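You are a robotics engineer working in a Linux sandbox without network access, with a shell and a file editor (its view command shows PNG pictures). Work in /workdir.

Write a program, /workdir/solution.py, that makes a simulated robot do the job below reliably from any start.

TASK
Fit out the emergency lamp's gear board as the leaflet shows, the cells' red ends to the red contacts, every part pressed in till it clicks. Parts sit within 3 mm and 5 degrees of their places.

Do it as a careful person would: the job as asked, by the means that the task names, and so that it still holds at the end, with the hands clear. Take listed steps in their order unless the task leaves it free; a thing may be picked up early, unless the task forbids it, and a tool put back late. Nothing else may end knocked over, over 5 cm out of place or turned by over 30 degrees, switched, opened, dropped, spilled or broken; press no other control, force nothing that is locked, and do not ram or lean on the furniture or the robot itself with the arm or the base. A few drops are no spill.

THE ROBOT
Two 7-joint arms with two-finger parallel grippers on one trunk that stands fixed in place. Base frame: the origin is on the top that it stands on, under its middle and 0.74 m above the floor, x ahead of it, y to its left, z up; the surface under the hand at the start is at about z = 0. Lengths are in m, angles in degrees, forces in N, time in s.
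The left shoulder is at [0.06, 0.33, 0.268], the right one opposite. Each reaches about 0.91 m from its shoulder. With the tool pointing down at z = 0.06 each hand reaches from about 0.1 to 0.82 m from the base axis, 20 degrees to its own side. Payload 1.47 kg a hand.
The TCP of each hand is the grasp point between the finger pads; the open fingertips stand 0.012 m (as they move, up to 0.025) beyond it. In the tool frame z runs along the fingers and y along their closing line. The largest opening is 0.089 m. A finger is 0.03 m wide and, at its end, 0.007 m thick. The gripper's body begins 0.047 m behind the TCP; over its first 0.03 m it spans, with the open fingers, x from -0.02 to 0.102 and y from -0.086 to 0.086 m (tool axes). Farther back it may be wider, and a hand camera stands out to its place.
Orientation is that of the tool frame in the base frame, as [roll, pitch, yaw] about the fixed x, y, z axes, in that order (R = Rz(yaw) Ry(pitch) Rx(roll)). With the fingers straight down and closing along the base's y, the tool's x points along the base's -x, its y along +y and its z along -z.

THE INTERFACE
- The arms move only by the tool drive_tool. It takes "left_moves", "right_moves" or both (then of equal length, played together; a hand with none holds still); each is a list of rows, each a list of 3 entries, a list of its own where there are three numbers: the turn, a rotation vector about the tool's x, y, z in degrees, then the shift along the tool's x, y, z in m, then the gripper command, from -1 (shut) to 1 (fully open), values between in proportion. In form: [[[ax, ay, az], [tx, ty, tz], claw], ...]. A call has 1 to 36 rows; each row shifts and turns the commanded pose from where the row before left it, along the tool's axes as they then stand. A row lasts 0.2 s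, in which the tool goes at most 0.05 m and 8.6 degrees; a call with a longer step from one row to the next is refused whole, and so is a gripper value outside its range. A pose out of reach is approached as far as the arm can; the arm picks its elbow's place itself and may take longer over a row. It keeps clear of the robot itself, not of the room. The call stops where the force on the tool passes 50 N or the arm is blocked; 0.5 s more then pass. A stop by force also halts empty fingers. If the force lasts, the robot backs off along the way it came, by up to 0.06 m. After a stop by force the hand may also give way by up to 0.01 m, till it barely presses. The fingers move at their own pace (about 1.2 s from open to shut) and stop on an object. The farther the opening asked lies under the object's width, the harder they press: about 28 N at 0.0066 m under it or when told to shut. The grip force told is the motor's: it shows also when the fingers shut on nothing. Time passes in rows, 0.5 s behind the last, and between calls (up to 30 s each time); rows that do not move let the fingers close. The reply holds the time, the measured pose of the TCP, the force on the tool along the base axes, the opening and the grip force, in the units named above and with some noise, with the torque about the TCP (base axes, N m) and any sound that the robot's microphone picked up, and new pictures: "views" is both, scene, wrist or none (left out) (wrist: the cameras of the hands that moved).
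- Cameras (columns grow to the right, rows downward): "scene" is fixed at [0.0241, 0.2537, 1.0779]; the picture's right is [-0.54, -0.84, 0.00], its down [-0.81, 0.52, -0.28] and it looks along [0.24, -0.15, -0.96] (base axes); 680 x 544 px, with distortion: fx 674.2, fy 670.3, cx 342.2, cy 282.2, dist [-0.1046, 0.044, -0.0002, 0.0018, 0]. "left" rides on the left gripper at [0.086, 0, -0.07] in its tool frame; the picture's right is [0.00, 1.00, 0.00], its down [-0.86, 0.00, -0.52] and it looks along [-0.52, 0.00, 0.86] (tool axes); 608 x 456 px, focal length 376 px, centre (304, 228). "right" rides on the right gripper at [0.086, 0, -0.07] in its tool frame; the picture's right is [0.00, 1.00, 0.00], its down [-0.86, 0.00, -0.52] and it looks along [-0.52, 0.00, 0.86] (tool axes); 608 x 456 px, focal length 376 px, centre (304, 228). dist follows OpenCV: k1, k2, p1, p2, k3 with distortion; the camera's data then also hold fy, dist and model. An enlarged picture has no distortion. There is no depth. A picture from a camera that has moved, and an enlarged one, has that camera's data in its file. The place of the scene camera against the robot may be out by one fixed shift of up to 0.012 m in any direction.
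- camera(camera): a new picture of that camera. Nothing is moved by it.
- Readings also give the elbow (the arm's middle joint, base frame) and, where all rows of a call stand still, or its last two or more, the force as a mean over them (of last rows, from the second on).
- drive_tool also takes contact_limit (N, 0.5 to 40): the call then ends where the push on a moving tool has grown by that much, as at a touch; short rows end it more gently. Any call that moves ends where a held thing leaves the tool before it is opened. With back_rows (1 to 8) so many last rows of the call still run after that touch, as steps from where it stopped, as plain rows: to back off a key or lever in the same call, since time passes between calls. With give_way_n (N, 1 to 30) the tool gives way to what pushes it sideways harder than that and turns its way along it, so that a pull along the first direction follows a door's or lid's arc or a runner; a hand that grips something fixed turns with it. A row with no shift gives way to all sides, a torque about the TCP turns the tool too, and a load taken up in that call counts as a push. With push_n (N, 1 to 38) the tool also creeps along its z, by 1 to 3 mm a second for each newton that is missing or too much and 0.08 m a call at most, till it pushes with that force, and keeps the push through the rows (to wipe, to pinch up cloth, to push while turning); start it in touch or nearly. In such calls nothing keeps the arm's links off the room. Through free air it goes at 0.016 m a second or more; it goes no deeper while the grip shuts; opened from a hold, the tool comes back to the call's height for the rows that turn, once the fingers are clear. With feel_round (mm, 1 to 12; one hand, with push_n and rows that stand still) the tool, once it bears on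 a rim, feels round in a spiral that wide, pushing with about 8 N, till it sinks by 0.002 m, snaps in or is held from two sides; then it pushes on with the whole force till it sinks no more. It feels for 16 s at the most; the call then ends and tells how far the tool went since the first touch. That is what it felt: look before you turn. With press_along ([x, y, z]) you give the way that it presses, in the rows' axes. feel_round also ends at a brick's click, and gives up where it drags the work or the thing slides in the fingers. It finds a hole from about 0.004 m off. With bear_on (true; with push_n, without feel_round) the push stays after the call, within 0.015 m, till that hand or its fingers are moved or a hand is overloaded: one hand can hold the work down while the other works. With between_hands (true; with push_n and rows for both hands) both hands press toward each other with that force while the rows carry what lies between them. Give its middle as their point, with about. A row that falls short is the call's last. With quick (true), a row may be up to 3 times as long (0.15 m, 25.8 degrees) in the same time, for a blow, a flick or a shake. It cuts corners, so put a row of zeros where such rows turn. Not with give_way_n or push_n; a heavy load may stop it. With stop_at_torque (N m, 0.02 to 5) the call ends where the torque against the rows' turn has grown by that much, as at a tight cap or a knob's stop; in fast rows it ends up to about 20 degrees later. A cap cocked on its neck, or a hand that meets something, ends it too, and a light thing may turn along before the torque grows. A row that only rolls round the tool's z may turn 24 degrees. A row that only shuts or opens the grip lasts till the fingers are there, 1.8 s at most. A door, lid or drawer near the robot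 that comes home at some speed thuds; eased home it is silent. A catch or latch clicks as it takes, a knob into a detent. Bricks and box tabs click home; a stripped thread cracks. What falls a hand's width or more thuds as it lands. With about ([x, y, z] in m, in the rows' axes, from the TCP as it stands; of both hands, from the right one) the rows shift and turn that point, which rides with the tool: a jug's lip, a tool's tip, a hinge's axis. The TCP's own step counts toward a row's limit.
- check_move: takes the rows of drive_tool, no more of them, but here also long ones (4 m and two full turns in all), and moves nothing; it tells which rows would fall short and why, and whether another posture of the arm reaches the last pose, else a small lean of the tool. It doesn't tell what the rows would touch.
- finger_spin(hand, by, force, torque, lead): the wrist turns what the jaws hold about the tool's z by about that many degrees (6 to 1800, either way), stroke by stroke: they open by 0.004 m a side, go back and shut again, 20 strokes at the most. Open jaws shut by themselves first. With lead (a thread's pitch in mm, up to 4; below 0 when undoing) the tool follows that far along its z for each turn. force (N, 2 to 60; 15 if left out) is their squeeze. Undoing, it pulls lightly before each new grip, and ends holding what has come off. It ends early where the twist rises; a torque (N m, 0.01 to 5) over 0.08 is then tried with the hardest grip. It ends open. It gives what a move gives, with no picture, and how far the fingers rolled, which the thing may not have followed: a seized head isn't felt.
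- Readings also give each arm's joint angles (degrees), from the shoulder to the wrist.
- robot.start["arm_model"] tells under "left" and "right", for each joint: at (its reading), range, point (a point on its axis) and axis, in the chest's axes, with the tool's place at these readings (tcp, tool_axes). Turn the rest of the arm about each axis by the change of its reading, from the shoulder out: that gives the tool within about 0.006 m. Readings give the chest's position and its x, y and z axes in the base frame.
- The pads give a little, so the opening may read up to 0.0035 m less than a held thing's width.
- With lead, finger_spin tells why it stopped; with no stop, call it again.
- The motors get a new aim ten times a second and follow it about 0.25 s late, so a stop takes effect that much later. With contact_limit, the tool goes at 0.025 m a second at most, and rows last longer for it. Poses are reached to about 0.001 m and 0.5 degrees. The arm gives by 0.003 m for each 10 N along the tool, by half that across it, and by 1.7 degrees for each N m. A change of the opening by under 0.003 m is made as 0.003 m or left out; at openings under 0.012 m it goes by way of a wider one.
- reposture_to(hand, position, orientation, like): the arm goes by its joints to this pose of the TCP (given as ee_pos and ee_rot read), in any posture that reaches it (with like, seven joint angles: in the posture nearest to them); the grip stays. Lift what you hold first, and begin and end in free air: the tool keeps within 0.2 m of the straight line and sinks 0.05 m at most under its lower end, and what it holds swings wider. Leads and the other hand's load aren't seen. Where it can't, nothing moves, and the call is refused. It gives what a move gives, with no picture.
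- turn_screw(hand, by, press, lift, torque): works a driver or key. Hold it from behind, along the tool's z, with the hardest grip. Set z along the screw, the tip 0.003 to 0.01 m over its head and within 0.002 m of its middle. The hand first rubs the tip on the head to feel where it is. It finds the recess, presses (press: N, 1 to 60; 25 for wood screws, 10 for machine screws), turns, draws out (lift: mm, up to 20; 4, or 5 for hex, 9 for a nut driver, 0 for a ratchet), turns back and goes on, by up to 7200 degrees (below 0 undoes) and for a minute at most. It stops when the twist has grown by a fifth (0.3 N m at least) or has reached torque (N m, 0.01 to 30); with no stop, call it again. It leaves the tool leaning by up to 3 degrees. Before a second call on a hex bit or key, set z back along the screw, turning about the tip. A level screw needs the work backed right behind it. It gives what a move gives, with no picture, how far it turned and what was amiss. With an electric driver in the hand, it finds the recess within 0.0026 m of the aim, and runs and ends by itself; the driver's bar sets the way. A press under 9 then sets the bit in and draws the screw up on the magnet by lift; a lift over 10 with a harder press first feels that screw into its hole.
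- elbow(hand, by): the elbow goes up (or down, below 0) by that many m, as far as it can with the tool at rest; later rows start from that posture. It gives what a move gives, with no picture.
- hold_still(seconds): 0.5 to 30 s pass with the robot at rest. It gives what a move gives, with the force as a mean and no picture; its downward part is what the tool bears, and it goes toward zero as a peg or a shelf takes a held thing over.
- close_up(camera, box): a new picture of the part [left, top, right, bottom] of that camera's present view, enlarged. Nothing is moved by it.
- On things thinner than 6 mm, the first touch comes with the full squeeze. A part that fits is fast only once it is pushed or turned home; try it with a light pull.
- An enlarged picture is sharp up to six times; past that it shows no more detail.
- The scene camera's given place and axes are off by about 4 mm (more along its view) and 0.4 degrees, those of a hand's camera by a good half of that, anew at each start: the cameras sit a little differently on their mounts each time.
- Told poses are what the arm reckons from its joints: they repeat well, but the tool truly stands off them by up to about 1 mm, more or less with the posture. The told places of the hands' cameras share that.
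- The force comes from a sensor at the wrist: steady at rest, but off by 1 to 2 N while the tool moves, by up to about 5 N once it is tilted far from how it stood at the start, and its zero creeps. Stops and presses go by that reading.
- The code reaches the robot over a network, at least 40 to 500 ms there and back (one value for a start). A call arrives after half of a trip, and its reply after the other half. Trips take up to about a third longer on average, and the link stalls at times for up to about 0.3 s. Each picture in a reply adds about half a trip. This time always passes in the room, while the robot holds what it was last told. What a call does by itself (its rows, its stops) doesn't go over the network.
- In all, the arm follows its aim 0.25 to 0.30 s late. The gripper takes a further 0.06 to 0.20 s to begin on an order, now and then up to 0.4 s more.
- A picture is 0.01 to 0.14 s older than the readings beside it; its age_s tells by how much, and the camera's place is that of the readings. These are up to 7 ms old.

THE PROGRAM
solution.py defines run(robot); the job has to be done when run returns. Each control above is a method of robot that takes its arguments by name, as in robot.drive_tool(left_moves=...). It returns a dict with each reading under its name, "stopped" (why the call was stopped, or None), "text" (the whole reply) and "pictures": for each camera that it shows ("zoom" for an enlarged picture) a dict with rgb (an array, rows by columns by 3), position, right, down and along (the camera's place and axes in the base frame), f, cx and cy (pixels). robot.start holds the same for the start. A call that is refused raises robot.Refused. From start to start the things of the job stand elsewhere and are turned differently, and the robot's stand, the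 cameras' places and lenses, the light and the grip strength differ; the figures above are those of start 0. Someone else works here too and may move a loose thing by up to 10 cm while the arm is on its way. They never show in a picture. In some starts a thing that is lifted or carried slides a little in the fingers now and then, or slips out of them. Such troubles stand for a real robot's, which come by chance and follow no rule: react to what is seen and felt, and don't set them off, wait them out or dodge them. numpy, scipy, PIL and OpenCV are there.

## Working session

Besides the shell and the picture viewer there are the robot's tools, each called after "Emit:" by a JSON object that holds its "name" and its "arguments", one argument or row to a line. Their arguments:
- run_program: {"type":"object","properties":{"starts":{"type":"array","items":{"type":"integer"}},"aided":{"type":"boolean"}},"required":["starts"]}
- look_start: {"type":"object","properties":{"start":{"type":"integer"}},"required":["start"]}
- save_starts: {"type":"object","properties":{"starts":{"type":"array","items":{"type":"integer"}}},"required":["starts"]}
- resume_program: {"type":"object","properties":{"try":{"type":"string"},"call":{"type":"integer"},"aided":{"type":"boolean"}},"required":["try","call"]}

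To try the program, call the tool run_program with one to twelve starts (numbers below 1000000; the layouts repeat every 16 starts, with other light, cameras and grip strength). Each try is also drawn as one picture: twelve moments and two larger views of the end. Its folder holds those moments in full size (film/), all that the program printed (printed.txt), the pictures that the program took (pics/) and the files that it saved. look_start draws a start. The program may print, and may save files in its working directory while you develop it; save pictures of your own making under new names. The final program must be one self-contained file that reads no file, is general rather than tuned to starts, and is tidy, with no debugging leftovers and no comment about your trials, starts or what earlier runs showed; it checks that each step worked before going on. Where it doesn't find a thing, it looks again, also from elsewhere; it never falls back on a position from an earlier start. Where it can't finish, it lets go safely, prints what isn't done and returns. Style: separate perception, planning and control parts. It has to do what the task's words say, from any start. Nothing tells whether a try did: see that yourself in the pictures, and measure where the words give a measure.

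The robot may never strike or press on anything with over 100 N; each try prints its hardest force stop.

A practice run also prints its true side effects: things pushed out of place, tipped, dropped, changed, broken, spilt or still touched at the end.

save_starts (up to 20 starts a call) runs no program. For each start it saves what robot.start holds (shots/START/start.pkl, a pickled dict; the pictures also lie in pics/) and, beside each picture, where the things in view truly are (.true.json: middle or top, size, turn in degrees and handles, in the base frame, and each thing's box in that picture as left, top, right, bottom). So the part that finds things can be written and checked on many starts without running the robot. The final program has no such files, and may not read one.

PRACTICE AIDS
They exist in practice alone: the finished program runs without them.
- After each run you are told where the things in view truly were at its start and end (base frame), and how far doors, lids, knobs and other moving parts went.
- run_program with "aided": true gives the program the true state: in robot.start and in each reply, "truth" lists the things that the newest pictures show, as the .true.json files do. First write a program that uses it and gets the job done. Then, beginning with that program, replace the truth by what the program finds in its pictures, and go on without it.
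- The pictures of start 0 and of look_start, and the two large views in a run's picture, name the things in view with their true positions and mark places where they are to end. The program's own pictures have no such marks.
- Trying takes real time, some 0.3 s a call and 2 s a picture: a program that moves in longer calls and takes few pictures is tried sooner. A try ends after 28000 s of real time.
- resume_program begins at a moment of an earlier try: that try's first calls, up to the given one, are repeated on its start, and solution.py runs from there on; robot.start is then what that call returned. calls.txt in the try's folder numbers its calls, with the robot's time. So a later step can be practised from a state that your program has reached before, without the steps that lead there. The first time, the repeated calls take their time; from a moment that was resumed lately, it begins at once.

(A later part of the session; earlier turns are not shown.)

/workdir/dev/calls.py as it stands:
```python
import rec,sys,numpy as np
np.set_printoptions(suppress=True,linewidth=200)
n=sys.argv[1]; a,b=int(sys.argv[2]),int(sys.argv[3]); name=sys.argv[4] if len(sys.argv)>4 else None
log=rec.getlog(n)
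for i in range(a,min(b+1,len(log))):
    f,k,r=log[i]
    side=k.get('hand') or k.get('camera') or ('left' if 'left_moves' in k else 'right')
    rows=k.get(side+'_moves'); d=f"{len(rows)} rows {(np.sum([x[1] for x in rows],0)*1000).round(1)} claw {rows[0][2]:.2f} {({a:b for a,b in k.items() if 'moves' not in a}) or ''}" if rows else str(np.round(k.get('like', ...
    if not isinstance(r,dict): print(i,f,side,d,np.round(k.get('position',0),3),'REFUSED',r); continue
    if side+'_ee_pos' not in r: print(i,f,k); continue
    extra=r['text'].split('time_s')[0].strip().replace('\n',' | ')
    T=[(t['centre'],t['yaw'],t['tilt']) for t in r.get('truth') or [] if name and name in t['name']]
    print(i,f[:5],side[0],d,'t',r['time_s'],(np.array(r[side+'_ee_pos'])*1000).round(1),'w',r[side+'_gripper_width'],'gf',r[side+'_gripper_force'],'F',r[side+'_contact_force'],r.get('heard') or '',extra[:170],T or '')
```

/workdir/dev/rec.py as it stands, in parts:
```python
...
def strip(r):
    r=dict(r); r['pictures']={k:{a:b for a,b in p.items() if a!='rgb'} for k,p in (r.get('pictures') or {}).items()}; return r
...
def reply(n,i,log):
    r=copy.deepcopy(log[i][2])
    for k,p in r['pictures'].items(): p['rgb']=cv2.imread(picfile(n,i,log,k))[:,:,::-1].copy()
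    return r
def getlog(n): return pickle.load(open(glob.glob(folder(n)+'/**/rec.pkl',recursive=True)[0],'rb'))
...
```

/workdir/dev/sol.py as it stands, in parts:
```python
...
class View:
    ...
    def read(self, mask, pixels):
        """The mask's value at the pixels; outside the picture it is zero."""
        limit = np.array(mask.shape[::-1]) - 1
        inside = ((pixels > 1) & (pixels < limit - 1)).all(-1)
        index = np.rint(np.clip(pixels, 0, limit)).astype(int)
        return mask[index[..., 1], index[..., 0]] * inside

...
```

```bash
cd /workdir/dev && python calls.py 27.18 466 505 narrow | cut -c1-330; python - <<'EOF'
import rec
log=rec.getlog('27.18')
for i in (470,471,473,474,475,476):
    print(i,log[i][2]['text'][:900]); print()
EOF
```

```text
466 repos r [ 21. -43. -23. 158. -24.  62.  94.] t 696.7 [ 333.7 -364.7  181.2] w 0.0159 gf 28.1 F [0.9, 0.1, 0.6]   [([0.335, -0.368, 0.154], -80.0, 21)]
467 repos r [ 27. -13.   9. 143. -10.  48. 103.] t 698.2 [ 388.3 -126.2  161.8] w 0.0159 gf 27.9 F [0.7, -0.3, -0.2]   [([0.393, -0.13, 0.134], -63.0, 24)]
468 repos r [ 32.  17.  41. 127.   4.  33. 112.] t 700.6 [180.5 159.8  96.3] w 0.0159 gf 28.0 F [0.8, -0.1, -0.4]   [([0.176, 0.164, 0.068], -45.0, 1)]
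469 drive r 1 rows [-0.  0.  0.] claw -1.00 {'views': 'wrist'} t 702.5 [179.3 160.6  96. ] w 0.0159 gf 27.9 F [0.6, 0.2, -0.1]   [([0.175, 0.165, 0.067], -45.0, 1)]
470 drive r 1 rows [ -2.5   0.7 -10.7] claw -1.00  t 703.8 [179.5 159.4 107.6] w 0.0159 gf 27.8 F [0.7, 0.1, -0.2]   [([0.175, 0.164, 0.079], -45.0, 1)]
471 drive r 9 rows [11.9  0.1 43.1] claw -1.00 {'contact_limit': 4} t 706.4 [179.7 159.9  61.8] w 0.0159 gf 28.1 F [0.9, 0.1, 0.1]   [([0.175, 0.164, 0.033], -45.0, 1)]
472 close_up {'camera': 'right', 'box': [189, 191, 418, 362]}
473 drive r 1 rows [ 0.8 -0.2  3.2] claw -1.00 {'contact_limit': 6} t 707.7 [179.8 159.9  58.6] w 0.0159 gf 28.0 F [0.8, 0.3, -0.4]   [([0.175, 0.164, 0.03], -45.0, 1)]
474 drive r 5 rows [2.4 0.  8.7] claw -1.00 {'contact_limit': 4} t 709.4 [179.9 159.9  55. ] w 0.0159 gf 27.7 F [1.0, 0.0, -0.1]   [([0.175, 0.164, 0.026], -45.0, 1)]
475 drive r 20 rows [-0.   1.1  4.2] claw -1.00  t 714.1 [179.8 159.9  55. ] w 0.0159 gf 27.7 F [2.5, -3.8, 8.0]   [([0.175, 0.164, 0.026], -45.0, 1)]
476 drive r 1 rows [-0.3 -1.4 -4.1] claw -1.00  t 715.0 [179.8 160.   55. ] w 0.0159 gf 28.1 F [1.6, -2.3, 1.1]   [([0.175, 0.164, 0.026], -45.0, 1)]
477 drive r 3 rows [-13.8  -0.1 -50.4] claw -1.00  t 716.4 [179.3 159.8 108. ] w 0.0159 gf 27.9 F [0.8, 0.1, 0.3]   [([0.175, 0.164, 0.079], -45.0, 1)]
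478 drive r 1 rows [-0. -0.  0.] claw -1.00 {'views': 'wrist'} t 717.3 [179.2 159.8 107.6] w 0.0159 gf 27.8 F [0.9, 0.0, 0.1]   [([0.175, 0.164, 0.079], -45.0, 1)]
479 drive r 1 rows [ 0.5  0.5 -0.2] claw -1.00  t 718.6 [179.2 159.9 107.6] w 0.0159 gf 28.1 F [0.9, -0.3, -0.4]   [([0.175, 0.164, 0.079], -45.0, 1)]
480 drive r 9 rows [11.9  0.1 43.1] claw -1.00 {'contact_limit': 4} t 721.1 [179.5 159.6  62.2] w 0.0159 gf 28.0 F [0.5, 0.3, -0.2]   [([0.175, 0.164, 0.034], -45.0, 1)]
481 close_up {'camera': 'right', 'box': [188, 190, 417, 362]}
482 drive r 1 rows [ 0.5 -0.4  3.3] claw -1.00 {'contact_limit': 6} t 722.5 [179.4 160.5  59.6] w 0.0159 gf 28.3 F [0.9, 0.1, 0.1]   [([0.175, 0.165, 0.031], -45.0, 1)]
483 drive r 5 rows [2.4 0.  8.7] claw -1.00 {'contact_limit': 4} t 724.1 [179.9 160.5  55.2] w 0.0159 gf 27.6 F [1.1, 0.0, 0.3]   [([0.175, 0.165, 0.027], -45.0, 1)]
484 drive r 20 rows [-0.   1.1  4.2] claw -1.00  t 728.8 [179.9 160.3  55. ] w 0.0159 gf 27.7 F [2.3, -5.6, 10.2]   [([0.175, 0.165, 0.027], -45.0, 0)]
485 drive r 1 rows [-0.2 -1.6 -3.9] claw -1.00  t 729.9 [179.9 160.4  55. ] w 0.0159 gf 27.8 F [1.6, -2.6, 1.7]   [([0.175, 0.165, 0.027], -45.0, 0)]
486 drive r 3 rows [-13.9  -0.  -50.4] claw -1.00  t 731.2 [179.7 160.5 107.7] w 0.0159 gf 27.9 F [0.9, 0.1, -0.3]   [([0.175, 0.165, 0.079], -45.0, 1)]
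487 drive r 1 rows [ 0.  0. -0.] claw -1.00 {'views': 'wrist'} t 732.1 [179.9 160.5 107.3] w 0.0159 gf 27.5 F [0.9, 0.4, 0.1]   [([0.175, 0.165, 0.079], -45.0, 1)]
488 drive r 1 rows [ 0.9  0.6 -0.3] claw -1.00  t 733.4 [180.  159.3 107.4] w 0.0159 gf 27.3 F [0.5, 0.2, -0.1]   [([0.176, 0.164, 0.079], -45.0, 1)]
489 drive r 9 rows [11.9  0.1 43.1] claw -1.00 {'contact_limit': 4} t 735.9 [179.8 160.1  62.9] w 0.0159 gf 27.5 F [1.1, 0.1, -0.1]   [([0.175, 0.165, 0.034], -45.0, 1)]
490 close_up {'camera': 'right', 'box': [188, 188, 420, 362]}
491 drive r 1 rows [ 0.  -0.6  3.3] claw -1.00 {'contact_limit': 6} t 737.3 [179.7 161.4  60.3] w 0.0159 gf 28.4 F [0.7, 0.2, 0.0]   [([0.175, 0.166, 0.032], -45.0, 1)]
492 drive r 5 rows [2.4 0.  8.7] claw -1.00 {'contact_limit': 4} t 738.9 [180.  161.2  55.6] w 0.0159 gf 28.1 F [0.6, -0.6, -0.1]   [([0.175, 0.166, 0.027], -45.0, 1)]
493 drive r 20 rows [-0.   1.1  4.2] claw -1.00  t 743.6 [179.9 161.3  55.7] w 0.0159 gf 27.5 F [2.0, -4.1, 8.7]   [([0.175, 0.166, 0.027], -45.0, 1)]
494 drive r 1 rows [-0.7 -1.9 -4.1] claw -1.00  t 744.5 [179.9 161.5  55.7] w 0.0159 gf 28.2 F [1.3, -2.6, 1.3]   [([0.175, 0.166, 0.027], -45.0, 0)]
495 drive r 3 rows [-13.6  -0.  -49.7] claw -1.00  t 745.8 [180.2 162.2 108.3] w 0.0159 gf 27.8 F [0.6, 0.2, -0.2]   [([0.176, 0.167, 0.08], -45.0, 1)]
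496 drive r 1 rows [-0.  0.  0.] claw -1.00 {'views': 'wrist'} t 746.8 [179.9 162.1 107.7] w 0.0159 gf 27.8 F [0.6, 0.4, -0.3]   [([0.175, 0.167, 0.079], -45.0, 1)]
497 drive r 1 rows [ 1.5  1.4 -0.4] claw -1.00  t 748.0 [180.3 160.1 107.8] w 0.0159 gf 27.8 F [0.7, 0.4, -0.1]   [([0.176, 0.165, 0.079], -45.0, 1)]
498 drive r 9 rows [11.8  0.1 43.1] claw -1.00 {'contact_limit': 4} t 750.5 [180.3 160.1  62.6] w 0.0159 gf 27.7 F [0.6, 0.2, 0.3]   [([0.176, 0.165, 0.034], -45.0, 1)]
499 close_up {'camera': 'right', 'box': [190, 189, 420, 362]}
500 drive r 1 rows [-0.6 -1.4  3.6] claw -1.00 {'contact_limit': 6} t 751.8 [180.3 163.1  59.8] w 0.0159 gf 27.7 F [1.1, 0.2, 0.1]   [([0.176, 0.167, 0.031], -45.0, 1)]
501 drive r 5 rows [2.4 0.  8.7] claw -1.00 {'contact_limit': 4} t 753.4 [180.1 162.8  56.6] w 0.0159 gf 27.7 F [0.7, 0.4, 0.9]   [([0.176, 0.167, 0.028], -45.0, 1)]
502 drive r 20 rows [-0.   1.1  4.2] claw -1.00  t 758.2 [181.  164.5  56.6] w 0.0159 gf 27.5 F [2.7, -0.8, 7.4]   [([0.177, 0.169, 0.028], -45.0, 1)]
503 drive r 1 rows [-1.4 -4.2 -3.8] claw -1.00  t 759.1 [181.2 165.5  56.5] w 0.0159 gf 28.2 F [0.3, -0.7, 1.6]   [([0.177, 0.17, 0.028], -45.0, 1)]
504 drive r 3 rows [0. 0. 0.] claw -1.00 {'push_n': 12, 'feel_round': 3} t 776.0 [172.7 177.3  50.6] w 0.0159 gf 28.1 F [0.3, 0.0, 1.9]   [([0.168, 0.182, 0.022], -45.0, 0)]
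505 drive r 1 rows [-0. -0.  0.] claw -0.53  t 777.6 [172.9 177.4  50.6] w 0.0207 gf 0.0 F [0.7, 0.3, 0.0]   [([0.168, 0.182, 0.022], -45.0, 0)]
470 time_s: 703.8
left_ee_pos: [0.2797, 0.3698, 0.5277]
left_ee_rot: [-179.9, -0.2, -0.1]
left_contact_force: [-0.9, 0.2, 0.7]
left_torque: [-0.02, -0.14, -0.01]
left_gripper_width: 0.0
left_gripper_force: 22.2
left_joint angles: [-9.2, -33.3, -0.4, 94.6, -0.4, 118.5, -9.8]
left_elbow: [-0.0549, 0.312, 0.542]
right_ee_pos: [0.1795, 0.1594, 0.1076]
right_ee_rot: [179.9, 15.4, -44.6]
right_contact_force: [0.7, 0.1, -0.2]
right_torque: [-0.02, 0.08, 0.0]
right_gripper_width: 0.0159
right_gripper_force: 27.8
right_joint angles: [32.2, 15.8, 40.8, 126.2, 6.3, 35.1, 111.1]
right_elbow: [0.1409, -0.2379, 0.539]
right joints allow a turn about the tool's z of: [70.0, -330.0]
chest position: [-0.0001, -0.0001, 0.2679]
chest axes: [[1.0, 0.0, 0.0], [0.0, 1.0, 0.0], [0.0, 0.0, 1.0]]
head pan, tilt: [10.1, 64.1]

471 time_s: 706.4
left_ee_pos: [0.2797, 0.3698, 0.5277]
left_ee_rot: [-179.8, -0.2, -0.1]
left_contact_force: [-0.8, 0.0, 0.6]
left_torque: [0.01, -0.13, -0.01]
left_gripper_width: 0.0
left_gripper_force: 22.3
left_joint angles: [-9.2, -33.3, -0.4, 94.6, -0.4, 118.5, -9.8]
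left_elbow: [-0.0549, 0.312, 0.542]
right_ee_pos: [0.1797, 0.1599, 0.0618]
right_ee_rot: [179.9, 15.4, -44.6]
right_contact_force: [0.9, 0.1, 0.1]
right_torque: [-0.02, 0.11, 0.01]
right_gripper_width: 0.0159
right_gripper_force: 28.1
right_joint angles: [35.6, 22.1, 37.1, 127.4, 1.9, 28.2, 112.9]
right_elbow: [0.163, -0.2179, 0.5241]
right joints allow a turn about the tool's z of: [70.0, -330.0]
chest position: [-0.0001, -0.0001, 0.2679]
chest axes: [[1.0, 0.0, 0.0], [0.0, 1.0, 0.0], [0.0, 0.0, 1.0]]
head pan, tilt: [10.1, 64.1]

473 time_s: 707.7
left_ee_pos: [0.2797, 0.3698, 0.5277]
left_ee_rot: [-179.8, -0.2, -0.1]
left_contact_force: [-0.8, -0.1, 0.8]
left_torque: [0.02, -0.12, -0.01]
left_gripper_width: 0.0
left_gripper_force: 22.4
left_joint angles: [-9.2, -33.3, -0.4, 94.6, -0.4, 118.5, -9.8]
left_elbow: [-0.0549, 0.312, 0.542]
right_ee_pos: [0.1798, 0.1599, 0.0586]
right_ee_rot: [179.9, 15.4, -44.7]
right_contact_force: [0.8, 0.3, -0.4]
right_torque: [-0.03, 0.09, 0.02]
right_gripper_width: 0.0159
right_gripper_force: 28.0
right_joint angles: [35.9, 22.6, 36.8, 127.5, 1.6, 27.8, 113.0]
right_elbow: [0.1639, -0.2161, 0.5218]
right joints allow a turn about the tool's z of: [70.0, -330.0]
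chest position: [-0.0001, -0.0001, 0.2679]
chest axes: [[1.0, 0.0, 0.0], [0.0, 1.0, 0.0], [0.0, 0.0, 1.0]]
head pan, tilt: [10.1, 64.1]

474 time_s: 709.4
left_ee_pos: [0.2797, 0.3698, 0.5277]
left_ee_rot: [-179.8, -0.2, -0.1]
left_contact_force: [-1.0, 0.2, 0.7]
left_torque: [-0.02, -0.15, -0.01]
left_gripper_width: 0.0
left_gripper_force: 22.3
left_joint angles: [-9.2, -33.3, -0.4, 94.6, -0.4, 118.5, -9.8]
left_elbow: [-0.0549, 0.312, 0.542]
right_ee_pos: [0.1799, 0.1599, 0.055]
right_ee_rot: [179.9, 15.4, -44.7]
right_contact_force: [1.0, 0.0, -0.1]
right_torque: [-0.02, 0.13, 0.02]
right_gripper_width: 0.0159
right_gripper_force: 27.7
right_joint angles: [36.2, 23.1, 36.4, 127.5, 1.3, 27.3, 113.1]
right_elbow: [0.1659, -0.2141, 0.5211]
right joints allow a turn about the tool's z of: [80.0, -330.0]
chest position: [-0.0001, -0.0001, 0.2679]
chest axes: [[1.0, 0.0, 0.0], [0.0, 1.0, 0.0], [0.0, 0.0, 1.0]]
head pan, tilt: [10.1, 64.1]
stopped in row 5 (right hand): the force on the tool changed by as much as was asked; the c

475 time_s: 714.1
left_ee_pos: [0.2797, 0.3698, 0.5277]
left_ee_rot: [-179.8, -0.2, -0.1]
left_contact_force: [-0.9, 0.0, 0.9]
left_torque: [0.02, -0.14, -0.01]
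left_gripper_width: 0.0
left_gripper_force: 22.8
left_joint angles: [-9.2, -33.3, -0.4, 94.6, -0.4, 118.5, -9.8]
left_elbow: [-0.0549, 0.312, 0.542]
right_ee_pos: [0.1798, 0.1599, 0.055]
right_ee_rot: [-180.0, 15.3, -44.7]
right_contact_force: [2.5, -3.8, 8.0]
right_torque: [-0.16, 0.18, 0.06]
right_gripper_width: 0.0159
right_gripper_force: 27.7
right_joint angles: [36.5, 23.0, 36.2, 127.6, 1.2, 27.1, 113.3]
right_elbow: [0.1651, -0.2139, 0.521]
right joints allow a turn about the tool's z of: [80.0, -330.0]
chest position: [-0.0001, -0.0001, 0.2679]
chest axes: [[1.0, 0.0, 0.0], [0.0, 1.0, 0.0], [0.0, 0.0, 1.0]]
head pan, tilt: [10.1, 64.1]

476 time_s: 715.0
left_ee_pos: [0.2797, 0.3698, 0.5277]
left_ee_rot: [-179.8, -0.2, -0.1]
left_contact_force: [-0.7, 0.1, 0.8]
left_torque: [-0.01, -0.11, -0.01]
left_gripper_width: 0.0
left_gripper_force: 22.4
left_joint angles: [-9.2, -33.3, -0.4, 94.6, -0.4, 118.5, -9.8]
left_elbow: [-0.0549, 0.312, 0.542]
right_ee_pos: [0.1798, 0.16, 0.055]
right_ee_rot: [179.9, 15.2, -44.8]
right_contact_force: [1.6, -2.3, 1.1]
right_torque: [-0.1, 0.12, 0.01]
right_gripper_width: 0.0159
right_gripper_force: 28.1
right_joint angles: [36.6, 23.0, 36.0, 127.4, 1.2, 27.4, 113.4]
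right_elbow: [0.1651, -0.2139, 0.521]
right joints allow a turn about the tool's z of: [80.0, -330.0]
chest position: [-0.0001, -0.0001, 0.2679]
chest axes: [[1.0, 0.0, 0.0], [0.0, 1.0, 0.0], [0.0, 0.0, 1.0]]
head pan, tilt: [10.1, 64.1]
```

```bash
cd /workdir/runs && python - <<'EOF'
import glob,re
for f in sorted(glob.glob('02[2-7]*/printed.txt')+glob.glob('027*/notes.txt')):
    L=open(f).read().split('\n'); step=0
    for i,l in enumerate(L):
        if 'is home' in l: step+=1
        if step>=4 and step!=9 and (' touch ' in l):
            v=[float(x) for x in re.findall(r'-?\d+\.\d*',l)]
            if v[2]<-2.9: print(f,step+1,l.strip()[:80],'|',L[i+1].strip()[:80])
EOF
cd ../dev; python - <<'EOF'
import rec,glob
for f in sorted(glob.glob('/workdir/runs/02[0-7]*')):
    n=f.split('/')[-1]; n=str(int(n[:3]))+'.'+n.split('start')[1]
    try: log=rec.getlog(n)
    except Exception as e: continue
    T={}
    for e in log:
        if isinstance(e[2],dict):
            for t in e[2].get('truth') or []: T[t['name']]=t
    b=T.get('gear board')
    if b: print(n,{k[:8]:round((t['yaw']-b['yaw'])%360) for k,t in T.items() if ('block' in k or 'fuse' in k or 'char' in k) and t['centre'][2]>0.0205})
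EOF
```

```text
023_start0/printed.txt 6 263 touch [ 0.6 -0.  -6.2 -0.2 -0.1  0. ] [-0.5  0.5  0.1] | 265 wiggled [ 0.2  0.3 -6.6 -0.2 -0.1  0.1] [ 0.   0.3 -0.5]
023_start0/printed.txt 6 272 touch [ 0.6  0.6 -5.5 -0.2 -0.   0.1] [-0.3  0.3  0.2] | 274 wiggled [ 0.5  0.3 -4.9 -0.1  0.1  0.1] [-0.2  0.6 -0.3]
023_start0/printed.txt 6 281 touch [ 0.1  0.5 -5.5 -0.2  0.   0.1] [0.3 0.1 0.4] | 283 wiggled [ 0.2 -0.5 -3.2 -0.2  0.1  0.1] [-0.6  1.6 -0.8]
023_start0/printed.txt 6 290 touch [-0.5 -1.3 -5.4 -0.2  0.2  0. ] [-0.1  0.4 -0.1] | 292 wiggled [-0.1 -1.  -2.8 -0.   0.   0. ] [-1.2  2.3  0. ]
023_start2/printed.txt 7 241 touch [ 0.3 -0.6 -3.7  0.1 -0.2 -0. ] [ 0.5 -0.3  0.9] | 243 wiggled [-0.2 -0.2 -1.6 -0.1  0.1  0.1] [ 1.1 -0.2  0. ]
023_start2/printed.txt 9 335 touch [-0.4  0.1 -5.6 -0.2  0.2  0.1] [0.2 1.  0.1] | 337 wiggled [-0.4  0.2 -2.9  0.   0.1  0.1] [ 1.2  0.3 -0.1]
023_start2/printed.txt 9 344 touch [-0.1  0.1 -5.4 -0.1  0.1 -0.1] [0.6 0.5 0.6] | 346 wiggled [-0.4  0.2 -2.6 -0.1  0.1 -0.1] [0.9 0.  0.2]
023_start2/printed.txt 12 442 touch [-0.4  0.1 -4.2  0.2  0.2  0.1] [-0.5  0.3 -0.5] | 444 wiggled [-1.1  0.3 -2.3  0.2  0.5 -0. ] [ 1.5 -1.6 -1.4]
023_start5/printed.txt 5 213 touch [ 0.4 -0.4 -5.1 -0.2  0.2 -0.1] [-0.4 -0.4  0.5] | 215 wiggled [ 0.3 -0.2 -3.1  0.   0.1 -0. ] [ 0.4 -0.8 -0.3]
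023_start5/printed.txt 5 222 touch [ 0.6 -0.3 -4.7 -0.1  0.  -0. ] [-0.3 -0.1  0.2] | 224 wiggled [ 0.8 -0.4 -2.8 -0.1 -0.2 -0. ] [ 0.5 -2.4  0.3]
023_start5/printed.txt 6 360 touch [  0.1   0.1 -31.5  -0.1   0.5  -0. ] [-0.2 -0.2  1.1] | 362 refit 0.85 [-0.2 -0.  -0.  -0.   0.9  0. ]
023_start5/printed.txt 6 367 touch [  0.6   0.  -31.6  -0.2  -0.6  -0.1] [-0.3 -0.1  1.5] | 369 refit 0.77 [-0.  -0.  -0.1  0.   0.6 -0. ]
023_start5/printed.txt 6 374 touch [  0.4  -0.3 -31.7  -0.2  -0.1  -0.1] [-0.1 -0.3  1. ] | 376 refit 0.76 [-0.   0.  -0.2  0.   0.5 -0. ]
023_start5/printed.txt 6 381 touch [  0.5   0.  -31.4  -0.2  -0.1  -0.1] [-0.6 -0.2  1.3] | 382 felt [  3.2  -1.4 -31.2  -0.2  -0.3   0.9]
023_start5/printed.txt 6 389 touch [ -0.5  -0.1 -31.5  -0.1   0.1  -0.9] [-0.3 -0.2  1.2] | 390 felt [ -1.4  -3.  -31.4  -0.4   0.5   0. ]
023_start5/printed.txt 6 412 touch [  0.9  -0.  -30.7  -0.2   0.1  -0.1] [-0.2 -0.1  1.1] | 414 refit 0.9 [ 0.3 -0.   0.1 -0.  -1.2  0. ]
023_start5/printed.txt 6 419 touch [  0.8   0.  -31.1  -0.4  -1.1  -0.1] [-0.5 -0.1  1.5] | 421 refit 0.77 [ 0.2 -0.  -0.  -0.  -1.1  0. ]
023_start5/printed.txt 6 426 touch [  0.7   0.3 -31.3  -0.2  -0.6  -0.2] [-0.5  0.1  1.2] | 428 refit 0.92 [ 0.2 -0.  -0.  -0.  -1.4 -0. ]
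023_start5/printed.txt 6 433 touch [  1.2  -0.4 -31.3  -0.3  -0.8  -0.2] [-0.3 -0.4  0.8] | 434 felt [  0.4  -2.5 -31.2  -0.7  -0.7   1.2]
023_start5/printed.txt 6 441 touch [ -1.4  -2.6 -31.6   0.1  -0.5  -1.3] [-0.1 -0.4  1. ] | 442 felt [ -0.9  -5.2 -31.6   0.1  -0.3  -0.4]
023_start5/printed.txt 6 465 touch [  0.6   0.1 -31.3  -0.2   0.   -0.1] [ 0.  -0.2  0.9] | 467 refit 0.77 [ 0.1 -0.  -0.1 -0.  -0.9  0. ]
023_start5/printed.txt 6 472 touch [  0.2  -0.  -31.1  -0.1  -0.3  -0.2] [-0.2 -0.3  1.4] | 474 refit 0.77 [ 0.1 -0.   0.   0.  -0.8  0. ]
023_start5/printed.txt 6 479 touch [  0.2   0.1 -31.5  -0.2  -0.8  -0.2] [ 0.1 -0.3  1.2] | 481 refit 0.77 [ 0.1 -0.  -0.  -0.  -0.8  0. ]
023_start5/printed.txt 6 486 touch [  0.3  -0.3 -31.2  -0.1  -0.6  -0.2] [-0.2 -0.2  1.3] | 487 felt [ -0.4  -2.7 -30.8  -0.3  -0.2   1.4]
023_start5/printed.txt 6 494 touch [ -1.8  -2.2 -31.4  -0.   -0.1  -1.2] [ 0.3 -0.3  0.8] | 495 felt [ -2.7  -0.1 -31.3   0.    0.1  -1.9]
023_start5/printed.txt 6 517 touch [  0.2   1.1 -31.1   0.1   0.   -0.1] [ 0.2 -0.5  1.5] | 519 refit 0.94 [ 0.2  0.   0.1 -0.  -0.5  0. ]
023_start5/printed.txt 6 524 touch [  0.5  -0.3 -31.4  -0.3  -0.5  -0.1] [ 0.2 -0.4  1.3] | 526 refit 0.77 [ 0.1  0.  -0.1 -0.  -0.8 -0. ]
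023_start5/printed.txt 6 531 touch [ -0.3   0.  -31.5  -0.3  -0.4  -0.1] [-0.1 -0.6  1.5] | 533 refit 0.77 [ 0.1  0.  -0.1 -0.  -0.8  0. ]
023_start5/printed.txt 6 538 touch [  1.   -0.  -31.6  -0.2  -0.6  -0.1] [ 0.2 -0.7  1.2] | 539 felt [ -0.1  -2.5 -31.4  -0.4  -0.5   0.7]
023_start5/printed.txt 6 546 touch [ -0.9  -1.9 -31.3  -0.   -0.3  -0.7] [ 0.1 -0.5  1.6] | 547 felt [  1.8  -3.2 -30.8  -0.   -0.5   0.2]
023_start5/printed.txt 6 568 touch [ -0.5  -0.3 -30.6  -0.1   0.3  -0. ] [ 0.3 -0.2  1.6] | 570 refit 0.9 [ 0.4 -0.   0.1 -0.  -1.   0. ]
023_start5/printed.txt 6 575 touch [  0.7  -0.  -31.   -0.3  -0.8  -0. ] [ 0.2 -0.1  1.4] | 577 refit 0.77 [ 0.2  0.   0.1 -0.  -0.5  0. ]
023_start5/printed.txt 6 582 touch [  0.4  -0.5 -31.6  -0.3  -0.5  -0. ] [ 0.3 -0.2  1.6] | 584 refit 0.77 [ 0.2 -0.  -0.1 -0.  -0.7  0. ]
023_start5/printed.txt 6 589 touch [  0.5  -0.7 -31.4  -0.2  -0.5  -0.1] [ 0.2 -0.5  1.8] | 590 felt [ -0.5  -3.6 -31.4  -0.4  -0.2   1.2]
023_start5/printed.txt 6 597 touch [ -0.1  -2.9 -31.4   0.1  -0.1  -1. ] [ 0.3 -0.4  1.6] | 598 felt [ -1.4  -4.5 -31.2  -0.2   0.2  -1.9]
023_start5/printed.txt 6 620 touch [  0.6   0.8 -31.6  -0.   -0.1  -0.1] [ 0.4 -0.1  1.3] | 622 refit 0.77 [ 0.1 -0.  -0.1 -0.  -1.  -0. ]
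023_start5/printed.txt 6 627 touch [ -0.3   0.1 -31.3  -0.1  -0.3  -0.1] [ 0.3 -0.2  1.5] | 629 refit 0.77 [ 0.  -0.  -0.  -0.  -0.8  0. ]
023_start5/printed.txt 6 634 touch [ -0.4  -0.2 -31.4  -0.1  -0.4  -0.2] [ 0.4 -0.3  1.4] | 636 refit 0.77 [ 0.1 -0.  -0.1  0.  -0.8 -0. ]
023_start5/printed.txt 6 641 touch [ -0.5   0.  -31.4  -0.1  -0.4  -0.1] [ 0.6 -0.3  1.4] | 642 felt [ -0.7  -2.7 -31.2  -0.4  -0.3   1.5]
023_start5/printed.txt 6 649 touch [ -1.5  -2.4 -31.5  -0.   -0.6  -1.6] [ 0.3 -0.4  1.4] | 650 felt [ -2.2   0.1 -31.2  -0.1  -0.2  -2.3]
023_start5/printed.txt 6 672 touch [  0.4  -0.1 -30.6  -0.1   0.4  -0.1] [ 0.5 -0.2  1.5] | 674 refit 0.89 [ 0.1  0.   0.2 -0.   0.1 -0. ]
023_start5/printed.txt 6 679 touch [  0.9  -0.3 -30.8  -0.    0.4  -0.2] [ 0.3 -0.3  1.6] | 681 refit 0.94 [ 0.2 -0.   0.2 -0.  -0.4 -0. ]
023_start5/printed.txt 6 686 touch [  1.1   0.4 -30.9   0.   -0.2  -0.2] [ 0.4 -0.2  1.3] | 688 refit 0.94 [ 0.1  0.   0.2 -0.   0.2 -0. ]
023_start5/printed.txt 6 693 touch [  0.2   0.2 -31.   -0.   -0.   -0.1] [ 0.5 -0.3  1.2] | 694 felt [ -0.2  -2.4 -30.9  -0.6   0.2   1.2]
023_start5/printed.txt 6 701 touch [ -1.3  -2.  -31.2   0.2   0.2  -1.1] [ 0.1 -0.1  1.2] | 702 felt [ -3.6  -2.9 -31.3   0.1   0.5  -0.7]
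027_start16/notes.txt 13 475 touch [ 0.2  0.2 -4.3 -0.2 -0.   0.1] [ 0.2 -0.2 -0.1] | 477 wiggled [-0.4  0.2 -2.7  0.1 -0.   0.1] [ 1.6 -1.6 -0.7]
027_start18/notes.txt 12 436 touch [ 0.6 -0.3 -4.2  0.2  0.3  0.1] [-0.9  0.2  0.7] | 438 wiggled [-0.1  0.  -2.4 -0.1  0.   0. ] [0.4 0.1 0.6]
027_start18/notes.txt 13 474 touch [-1.5 -0.3 -4.5 -0.2 -0.1 -0.1] [ 1.   0.  -0.1] | 476 wiggled [-1.6 -0.3 -4.5 -0.2  0.1 -0. ] [ 1.6 -2.3  1.1]
027_start18/notes.txt 13 483 touch [-2.1 -0.9 -4.6 -0.1  0.1 -0.2] [1.1 0.  0.3] | 485 wiggled [-2.  -0.8 -4.4 -0.1  0.2 -0.1] [ 1.6 -2.6  1.7]
027_start18/notes.txt 13 492 touch [-2.7 -1.6 -4.7 -0.1 -0.  -0.2] [ 0.6 -0.6 -0.1] | 494 wiggled [-3.  -1.7 -4.8 -0.2  0.1 -0.1] [ 1.3 -2.6  1.3]
027_start18/notes.txt 13 501 touch [-3.9 -2.7 -5.5 -0.  -0.1 -0.2] [0.7 0.4 0.9] | 503 wiggled [-4.9 -5.3 -5.1 -0.1 -0.1 -0.2] [ 0.3 -0.7  1.6]
027_start19/notes.txt 6 229 touch [ 0.   0.4 -4.1  0.1 -0.1 -0.3] [-0.4 -0.3  0. ] | 231 wiggled [-0.  -0.1 -2.3  0.1 -0.1 -0.3] [ 0.  -0.7 -0.2]
027_start19/notes.txt 7 266 touch [ 1.   0.3 -5.7 -0.  -0.1  0.1] [-0.5  0.   0.1] | 268 wiggled [ 1.7 -0.4 -2.7  0.1 -0.2  0. ] [ 0.2 -2.1  0.7]
027_start20/notes.txt 7 263 touch [ 0.1 -0.5 -4.3  0.  -0.1 -0. ] [-0.4 -0.3  0.5] | 265 wiggled [ 0.4  0.3 -1.2  0.  -0.2 -0. ] [0.4 0.8 0.5]
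027_start20/notes.txt 9 333 touch [ 0.4 -0.4 -4.4  0.1  0.1 -0.2] [-0.4  0.   0.5] | 335 wiggled [ 0.1  0.6 -1.3  0.1  0.1 -0.2] [ 0.5 -0.2  0.2]
027_start25/notes.txt 6 222 touch [-0.2 -0.1 -3.8  0.2  0.2 -0.1] [ 0.  -0.1 -0.1] | 224 wiggled [-1.  -0.1 -1.6 -0.1 -0.  -0.1] [ 1.1 -0.3 -0.3]
027_start25/notes.txt 9 338 touch [-0.3 -0.4 -5.9 -0.1 -0.2 -0.3] [-0.6 -0.2  0.4] | 340 wiggled [ 0.5  0.3 -4.6 -0.1  0.2 -0.2] [-2.7  0.  -0.2]
027_start25/notes.txt 9 347 touch [-0.7  0.1 -5.9  0.   0.1  0.1] [-0.3 -0.3  0.5] | 349 wiggled [-0.7  0.8 -3.4  0.   0.2  0.2] [-1.8 -1.6 -0.3]
027_start25/notes.txt 11 419 touch [-0.2  0.2 -3.7 -0.1  0.1  0. ] [ 0.   0.  -0.1] | 421 wiggled [-0.   0.1 -1.9 -0.1  0.   0. ] [ 1.1  0.  -0.4]
027_start25/notes.txt 12 453 touch [-0.1  0.6 -4.3  0.   0.1  0.3] [-0.1 -0.1  0.1] | 455 wiggled [ 0.5  0.1 -2.2  0.   0.1  0.3] [ 1.2 -0.2 -0.5]
027_start28/notes.txt 9 326 touch [ 0.4 -0.5 -4.8 -0.1 -0.1 -0.2] [-0.5  1.  -0.3] | 328 wiggled [ 1.1  0.6 -1.8  0.  -0.2 -0.3] [2.4 1.3 0.2]
027_start30/notes.txt 8 271 touch [ 0.2  0.4 -4.   0.2  0.2 -0.2] [ 0.6 -0.6  0.1] | 273 wiggled [ 0.3 -0.1 -1.2  0.1 -0.  -0.1] [ 1.1 -1.2  0.2]
027_start30/notes.txt 11 374 touch [ 0.5  0.3 -4.3 -0.2 -0.2  0.1] [0.3 0.4 0. ] | 376 wiggled [ 0.6  0.5 -2.1 -0.  -0.1  0. ] [ 2.1  2.1 -0.4]
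027_start7/notes.txt 6 263 touch [-0.3  0.3 -4.5 -0.  -0.3  0.1] [0.2 0.1 0.7] | 265 wiggled [ 0.6  0.2 -1.5  0.1  0.1 -0. ] [1.4 0.4 0.4]
027_start7/notes.txt 7 301 touch [ 0.1  0.5 -3.8 -0.1 -0.1 -0. ] [0.5 0.4 0.7] | 303 wiggled [-0.1  0.3 -0.8 -0.1 -0.1 -0. ] [ 1.3 -0.1  0.2]
21.14 {'charger ': 0, 'mains fu': 0, 'battery ': 0, 'narrow t': 2, 'medium t': 180, 'wide ter': 0}
22.1 {'charger ': 0, 'mains fu': 180, 'battery ': 180, 'narrow t': 0, 'medium t': 180, 'wide ter': 180}
22.6 {'charger ': 0, 'mains fu': 0, 'battery ': 0, 'medium t': 1, 'wide ter': 0}
23.0 {'charger ': 0, 'mains fu': 0, 'battery ': 0, 'narrow t': 0, 'medium t': 0, 'wide ter': 0}
23.2 {'charger ': 180, 'mains fu': 180, 'battery ': 180, 'medium t': 180, 'wide ter': 180, 'narrow t': 181}
23.3 {}
23.4 {}
23.5 {'charger ': 180}
23.7 {}
26.0 {}
26.1 {}
26.10 {}
26.11 {}
26.13 {'charger ': 180}
26.2 {}
26.6 {'charger ': 0}
26.8 {'charger ': 1}
27.16 {'charger ': 0, 'mains fu': 0, 'battery ': 0, 'narrow t': 0, 'medium t': 0, 'wide ter': 0}
27.18 {'charger ': 180, 'mains fu': 180, 'battery ': 180, 'narrow t': 180, 'medium t': 180, 'wide ter': 180}
27.19 {'charger ': 180, 'mains fu': 180, 'battery ': 0}
27.20 {'charger ': 0, 'mains fu': 0, 'battery ': 1}
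27.24 {'charger ': 0, 'mains fu': 0, 'battery ': 0, 'narrow t': 0, 'medium t': 0, 'wide ter': 0}
27.25 {'charger ': 180, 'mains fu': 180, 'battery ': 0, 'medium t': 180, 'wide ter': 180, 'narrow t': 359}
27.28 {'charger ': 0, 'mains fu': 0, 'battery ': 180}
27.30 {'charger ': 0, 'mains fu': 0, 'battery ': 0, 'narrow t': 0, 'medium t': 0, 'wide ter': 0}
27.31 {}
27.5 {}
27.6 {}
27.7 {'charger ': 0, 'mains fu': 0, 'battery ': 0, 'narrow t': 0, 'medium t': 0, 'wide ter': 0}
```

```bash
cd /workdir/dev && python - <<'EOF'
import rec,cv2,numpy as np
log=rec.getlog('27.18')
ims=[]
for i in (469,472,481,499):
    p=list(rec.reply('27.18',i,log)['pictures'].values())[0]['rgb'][:,:,::-1]; ims.append(cv2.resize(p,(760,570),interpolation=cv2.INTER_CUBIC))
cv2.imwrite('/workdir/pics/a.png',np.vstack([np.hstack(ims[:2]),np.hstack(ims[2:])]))
for i in (472,474,475): print([t for t in log[i][2]['truth'] if 'narrow' in t['name'] or 'gear' in t['name']])
EOF
```

```text
[{'name': 'gear board', 'centre': [0.214, 0.065, 0.022], 'size': [0.244, 0.136, 0.043], 'yaw': 135.0, 'tilt': 0, 'foot_top_z': [0.0, 0.043]}, {'name': 'narrow terminal block', 'centre': [0.175, 0.164, 0.033], 'size': [0.016, 0.016, 0.022], 'yaw': -45.0, 'tilt': 1, 'foot_top_z': [0.022, 0.044]}]
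[{'name': 'gear board', 'centre': [0.214, 0.065, 0.022], 'size': [0.244, 0.136, 0.043], 'yaw': 135.0, 'tilt': 0, 'foot_top_z': [0.0, 0.043]}, {'name': 'narrow terminal block', 'centre': [0.175, 0.164, 0.026], 'size': [0.016, 0.016, 0.022], 'yaw': -45.0, 'tilt': 1, 'foot_top_z': [0.015, 0.038]}]
[{'name': 'gear board', 'centre': [0.214, 0.065, 0.022], 'size': [0.244, 0.136, 0.043], 'yaw': 135.0, 'tilt': 0, 'foot_top_z': [0.0, 0.043]}, {'name': 'narrow terminal block', 'centre': [0.175, 0.164, 0.026], 'size': [0.016, 0.016, 0.022], 'yaw': -45.0, 'tilt': 1, 'foot_top_z': [0.015, 0.038]}]
```

View /workdir/pics/a.png

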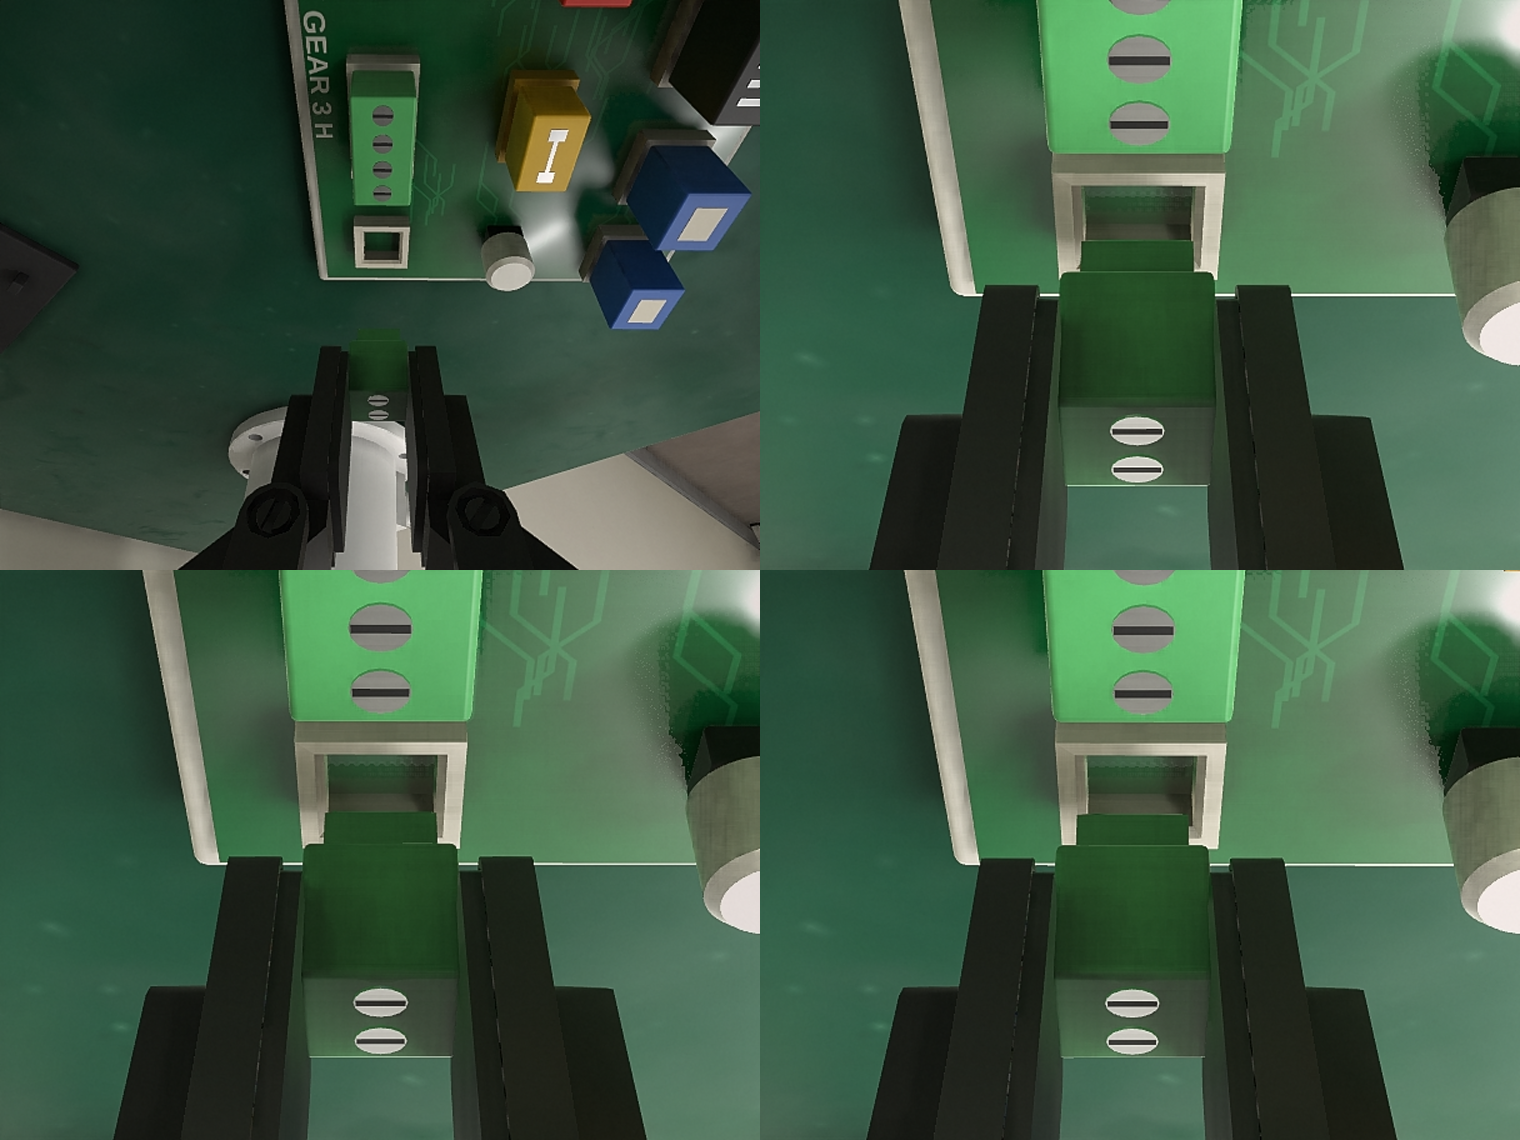

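```bash
cd /workdir/dev && python calls.py 27.20 351 380 cap | cut -c1-420; python - <<'EOF'
import rec
for n,idx in (('27.20',(377,378)),('27.28',(366,381))):
    log=rec.getlog(n)
    for i in idx:
        t=log[i][2]['text']; print(n,i,[l for l in t.split('\n') if l.startswith('left_joint') or l.startswith('left_ee')],t[t.index('head pan'):][:900]); print()
EOF
```

```text
351 repos l [ 14. -33.  -0. 169.  -1.  74.  -0.] t 511.4 [174.6 304.7  96.8] w 0.0 gf 22.5 F [-0.4, -0.3, -0.7]   [([0.146, 0.313, 0.007], 6.0, 0)]
352 drive l 1 rows [0. 0. 0.] claw -0.32  t 512.8 [175.  304.6  97. ] w 0.03 gf 0.0 F [-0.4, -0.2, -0.7]   [([0.146, 0.313, 0.007], 6.0, 0)]
353 drive l 1 rows [0. 0. 0.] claw -0.32 {'views': 'wrist'} t 513.6 [175.  304.6  97. ] w 0.03 gf 0.1 F [-0.5, -0.4, -0.5]   [([0.146, 0.313, 0.007], 6.0, 0)]
354 repos l [ 29. -23. -29. 151.   2.  95.  -8.] t 518.9 [194.5 301.  172.4] w 0.03 gf 0.0 F [-0.1, -0.1, -0.4]   [([0.146, 0.313, 0.007], 6.0, 0)]
355 repos l [ 44. -13. -59. 133.   4. 115. -16.] t 520.2 [221.4 349.  246.4] w 0.03 gf 0.0 F [-0.5, -0.2, -0.7]   [([0.146, 0.313, 0.007], 6.0, 0)]
356 repos l [ 75.  22. -72. 141.  17. 108.  60.] t 522.6 [179.  282.8 153.3] w 0.03 gf 0.0 F [-0.3, -0.2, -0.6]   [([0.146, 0.313, 0.007], 6.0, 0)]
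357 reposture_to left [105.  56. -85. 150.  31. 100. 135.] [0.161 0.31  0.094] REFUSED it found no way there; nothing moved
358 repos l [100.  56. -82. 139.  13. 102.  84.] t 527.8 [216.6 340.6 148.3] w 0.03 gf 0.1 F [-0.5, -0.5, -0.6]   [([0.146, 0.313, 0.007], 6.0, 0)]
359 reposture_to left [106.  71. -85. 149.  36. 108. 125.] [0.161 0.31  0.094] REFUSED it found no way there; nothing moved
360 reposture_to left [103.  35. -84. 152.  20.  91. 151.] [0.161 0.31  0.094] REFUSED it found no way there; nothing moved
361 repos l [102.  84. -86. 145.  39. 118. 109.] t 536.7 [168.6 309.7 101.2] w 0.03 gf 0.0 F [-0.2, -0.3, -0.4]   [([0.146, 0.313, 0.007], 6.0, 0)]
362 reposture_to left [107.  86. -85. 147.  40. 116. 115.] [0.161 0.31  0.094] REFUSED it found no way there; nothing moved
363 repos l [ 68.  58. -63. 131.  30. 120.  75.] t 552.1 [192.6 270.9 105.3] w 0.03 gf 0.0 F [0.0, -0.1, -0.5]   [([0.146, 0.313, 0.007], 6.0, 0)]
364 repos l [ 35.  32. -40. 116.  22. 122.  40.] t 553.6 [286.9 269.1 173.1] w 0.03 gf 0.1 F [-0.3, -0.2, -0.4]   [([0.146, 0.313, 0.007], 6.0, 0)]
365 repos l [ 23.  -1. -19. 143.  11.  98.  19.] t 555.1 [204.4 270.5 154.3] w 0.03 gf 0.0 F [-0.2, 0.0, -0.6]   [([0.146, 0.313, 0.007], 6.0, 0)]
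366 repos l [ 12. -34.   2. 169.  -0.  74.  -2.] t 556.6 [176.8 305.8  97.1] w 0.03 gf 0.1 F [-0.4, -0.2, -0.3]   [([0.146, 0.313, 0.007], 6.0, 0)]
367 drive l 1 rows [0. 0. 0.] claw -0.32 {'views': 'wrist'} t 557.4 [176.9 305.8  97. ] w 0.03 gf 0.1 F [-0.5, -0.1, -0.3]   [([0.146, 0.313, 0.007], 6.0, 0)]
368 repos l [ 43. -11. -23. 156.   4.  81.  65.] t 563.3 [169.1 257.3 103.6] w 0.03 gf 0.0 F [-0.7, -0.1, -0.5]   [([0.146, 0.313, 0.007], 6.0, 0)]
369 repos l [ 75.  11. -48. 143.   9.  88. 133.] t 565.5 [193.8 245.3  96.1] w 0.03 gf 0.0 F [-0.7, -0.4, -0.5]   [([0.146, 0.313, 0.007], 6.0, 0)]
370 reposture_to left [102.  23. -85. 152.  14.  88. 161.] [0.161 0.309 0.094] REFUSED it found no way there; nothing moved
371 drive l 1 rows [ 4.6 -4.3 -4. ] claw -0.32  t 579.2 [193.8 245.9 103.6] w 0.03 gf 0.0 F [-0.3, -0.3, -0.3]   [([0.146, 0.313, 0.007], 6.0, 0)]
372 repos l [ 42. -13. -22. 156.   4.  81.  66.] t 581.3 [169.9 258.2 107.6] w 0.03 gf 0.1 F [-0.6, 0.1, -0.3]   [([0.146, 0.313, 0.007], 6.0, 0)]
373 repos l [ 11. -34.   2. 170.   0.  74.  -2.] t 583.5 [177.2 306.1  97.3] w 0.03 gf 0.0 F [-0.3, -0.3, -0.2]   [([0.146, 0.313, 0.007], 6.0, 0)]
374 drive l 1 rows [-0.  0.  0.] claw -0.32 {'views': 'wrist'} t 584.4 [177.1 305.9  97.4] w 0.03 gf 0.0 F [-0.3, -0.3, 0.0]   [([0.146, 0.313, 0.007], 6.0, 0)]
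375 drive l 4 rows [-0.3 -8.5  0.2] claw -0.32  t 596.6 [177.6 313.7  97.1] w 0.03 gf 0.1 F [-0.4, -0.1, -0.1]   [([0.146, 0.313, 0.007], 6.0, 0)]
376 drive l 7 rows [31.9 -0.  56. ] claw -0.32 {'contact_limit': 5} t 599.8 [177.7 313.7  32.5] w 0.03 gf 0.0 F [-0.3, -0.4, -0.1]   [([0.146, 0.313, 0.007], 6.0, 0)]
377 drive l 5 rows [-21.7   0.   12.4] claw -0.32 {'contact_limit': 5} t 601.3 [161.9 313.5  32.3] w 0.03 gf 0.1 F [-0.2, 0.0, -0.3]   [([0.146, 0.313, 0.007], 6.0, 0)]
378 drive l 4 rows [-32.    0.2 -56.4] claw -0.32  t 618.3 [162.  313.6  32.3] w 0.03 gf 0.0 F [-0.1, 0.0, -0.4]   [([0.146, 0.313, 0.007], 6.0, 0)]
379 drive l 4 rows [-32.    0.2 -56.4] claw -0.32  t 635.1 [162.  313.6  32.3] w 0.03 gf 0.1 F [-0.2, 0.1, -0.4]   [([0.146, 0.313, 0.007], 6.0, 0)]
380 drive l 4 rows [-32.    0.2 -56.4] claw -0.32  t 652.8 [162.  313.6  32.3] w 0.03 gf 0.2 F [-0.1, -0.1, -0.3]   [([0.146, 0.313, 0.007], 6.0, 0)]Traceback (most recent call last):
  File "<stdin>", line 5, in <module>
ValueError: substring not found
```

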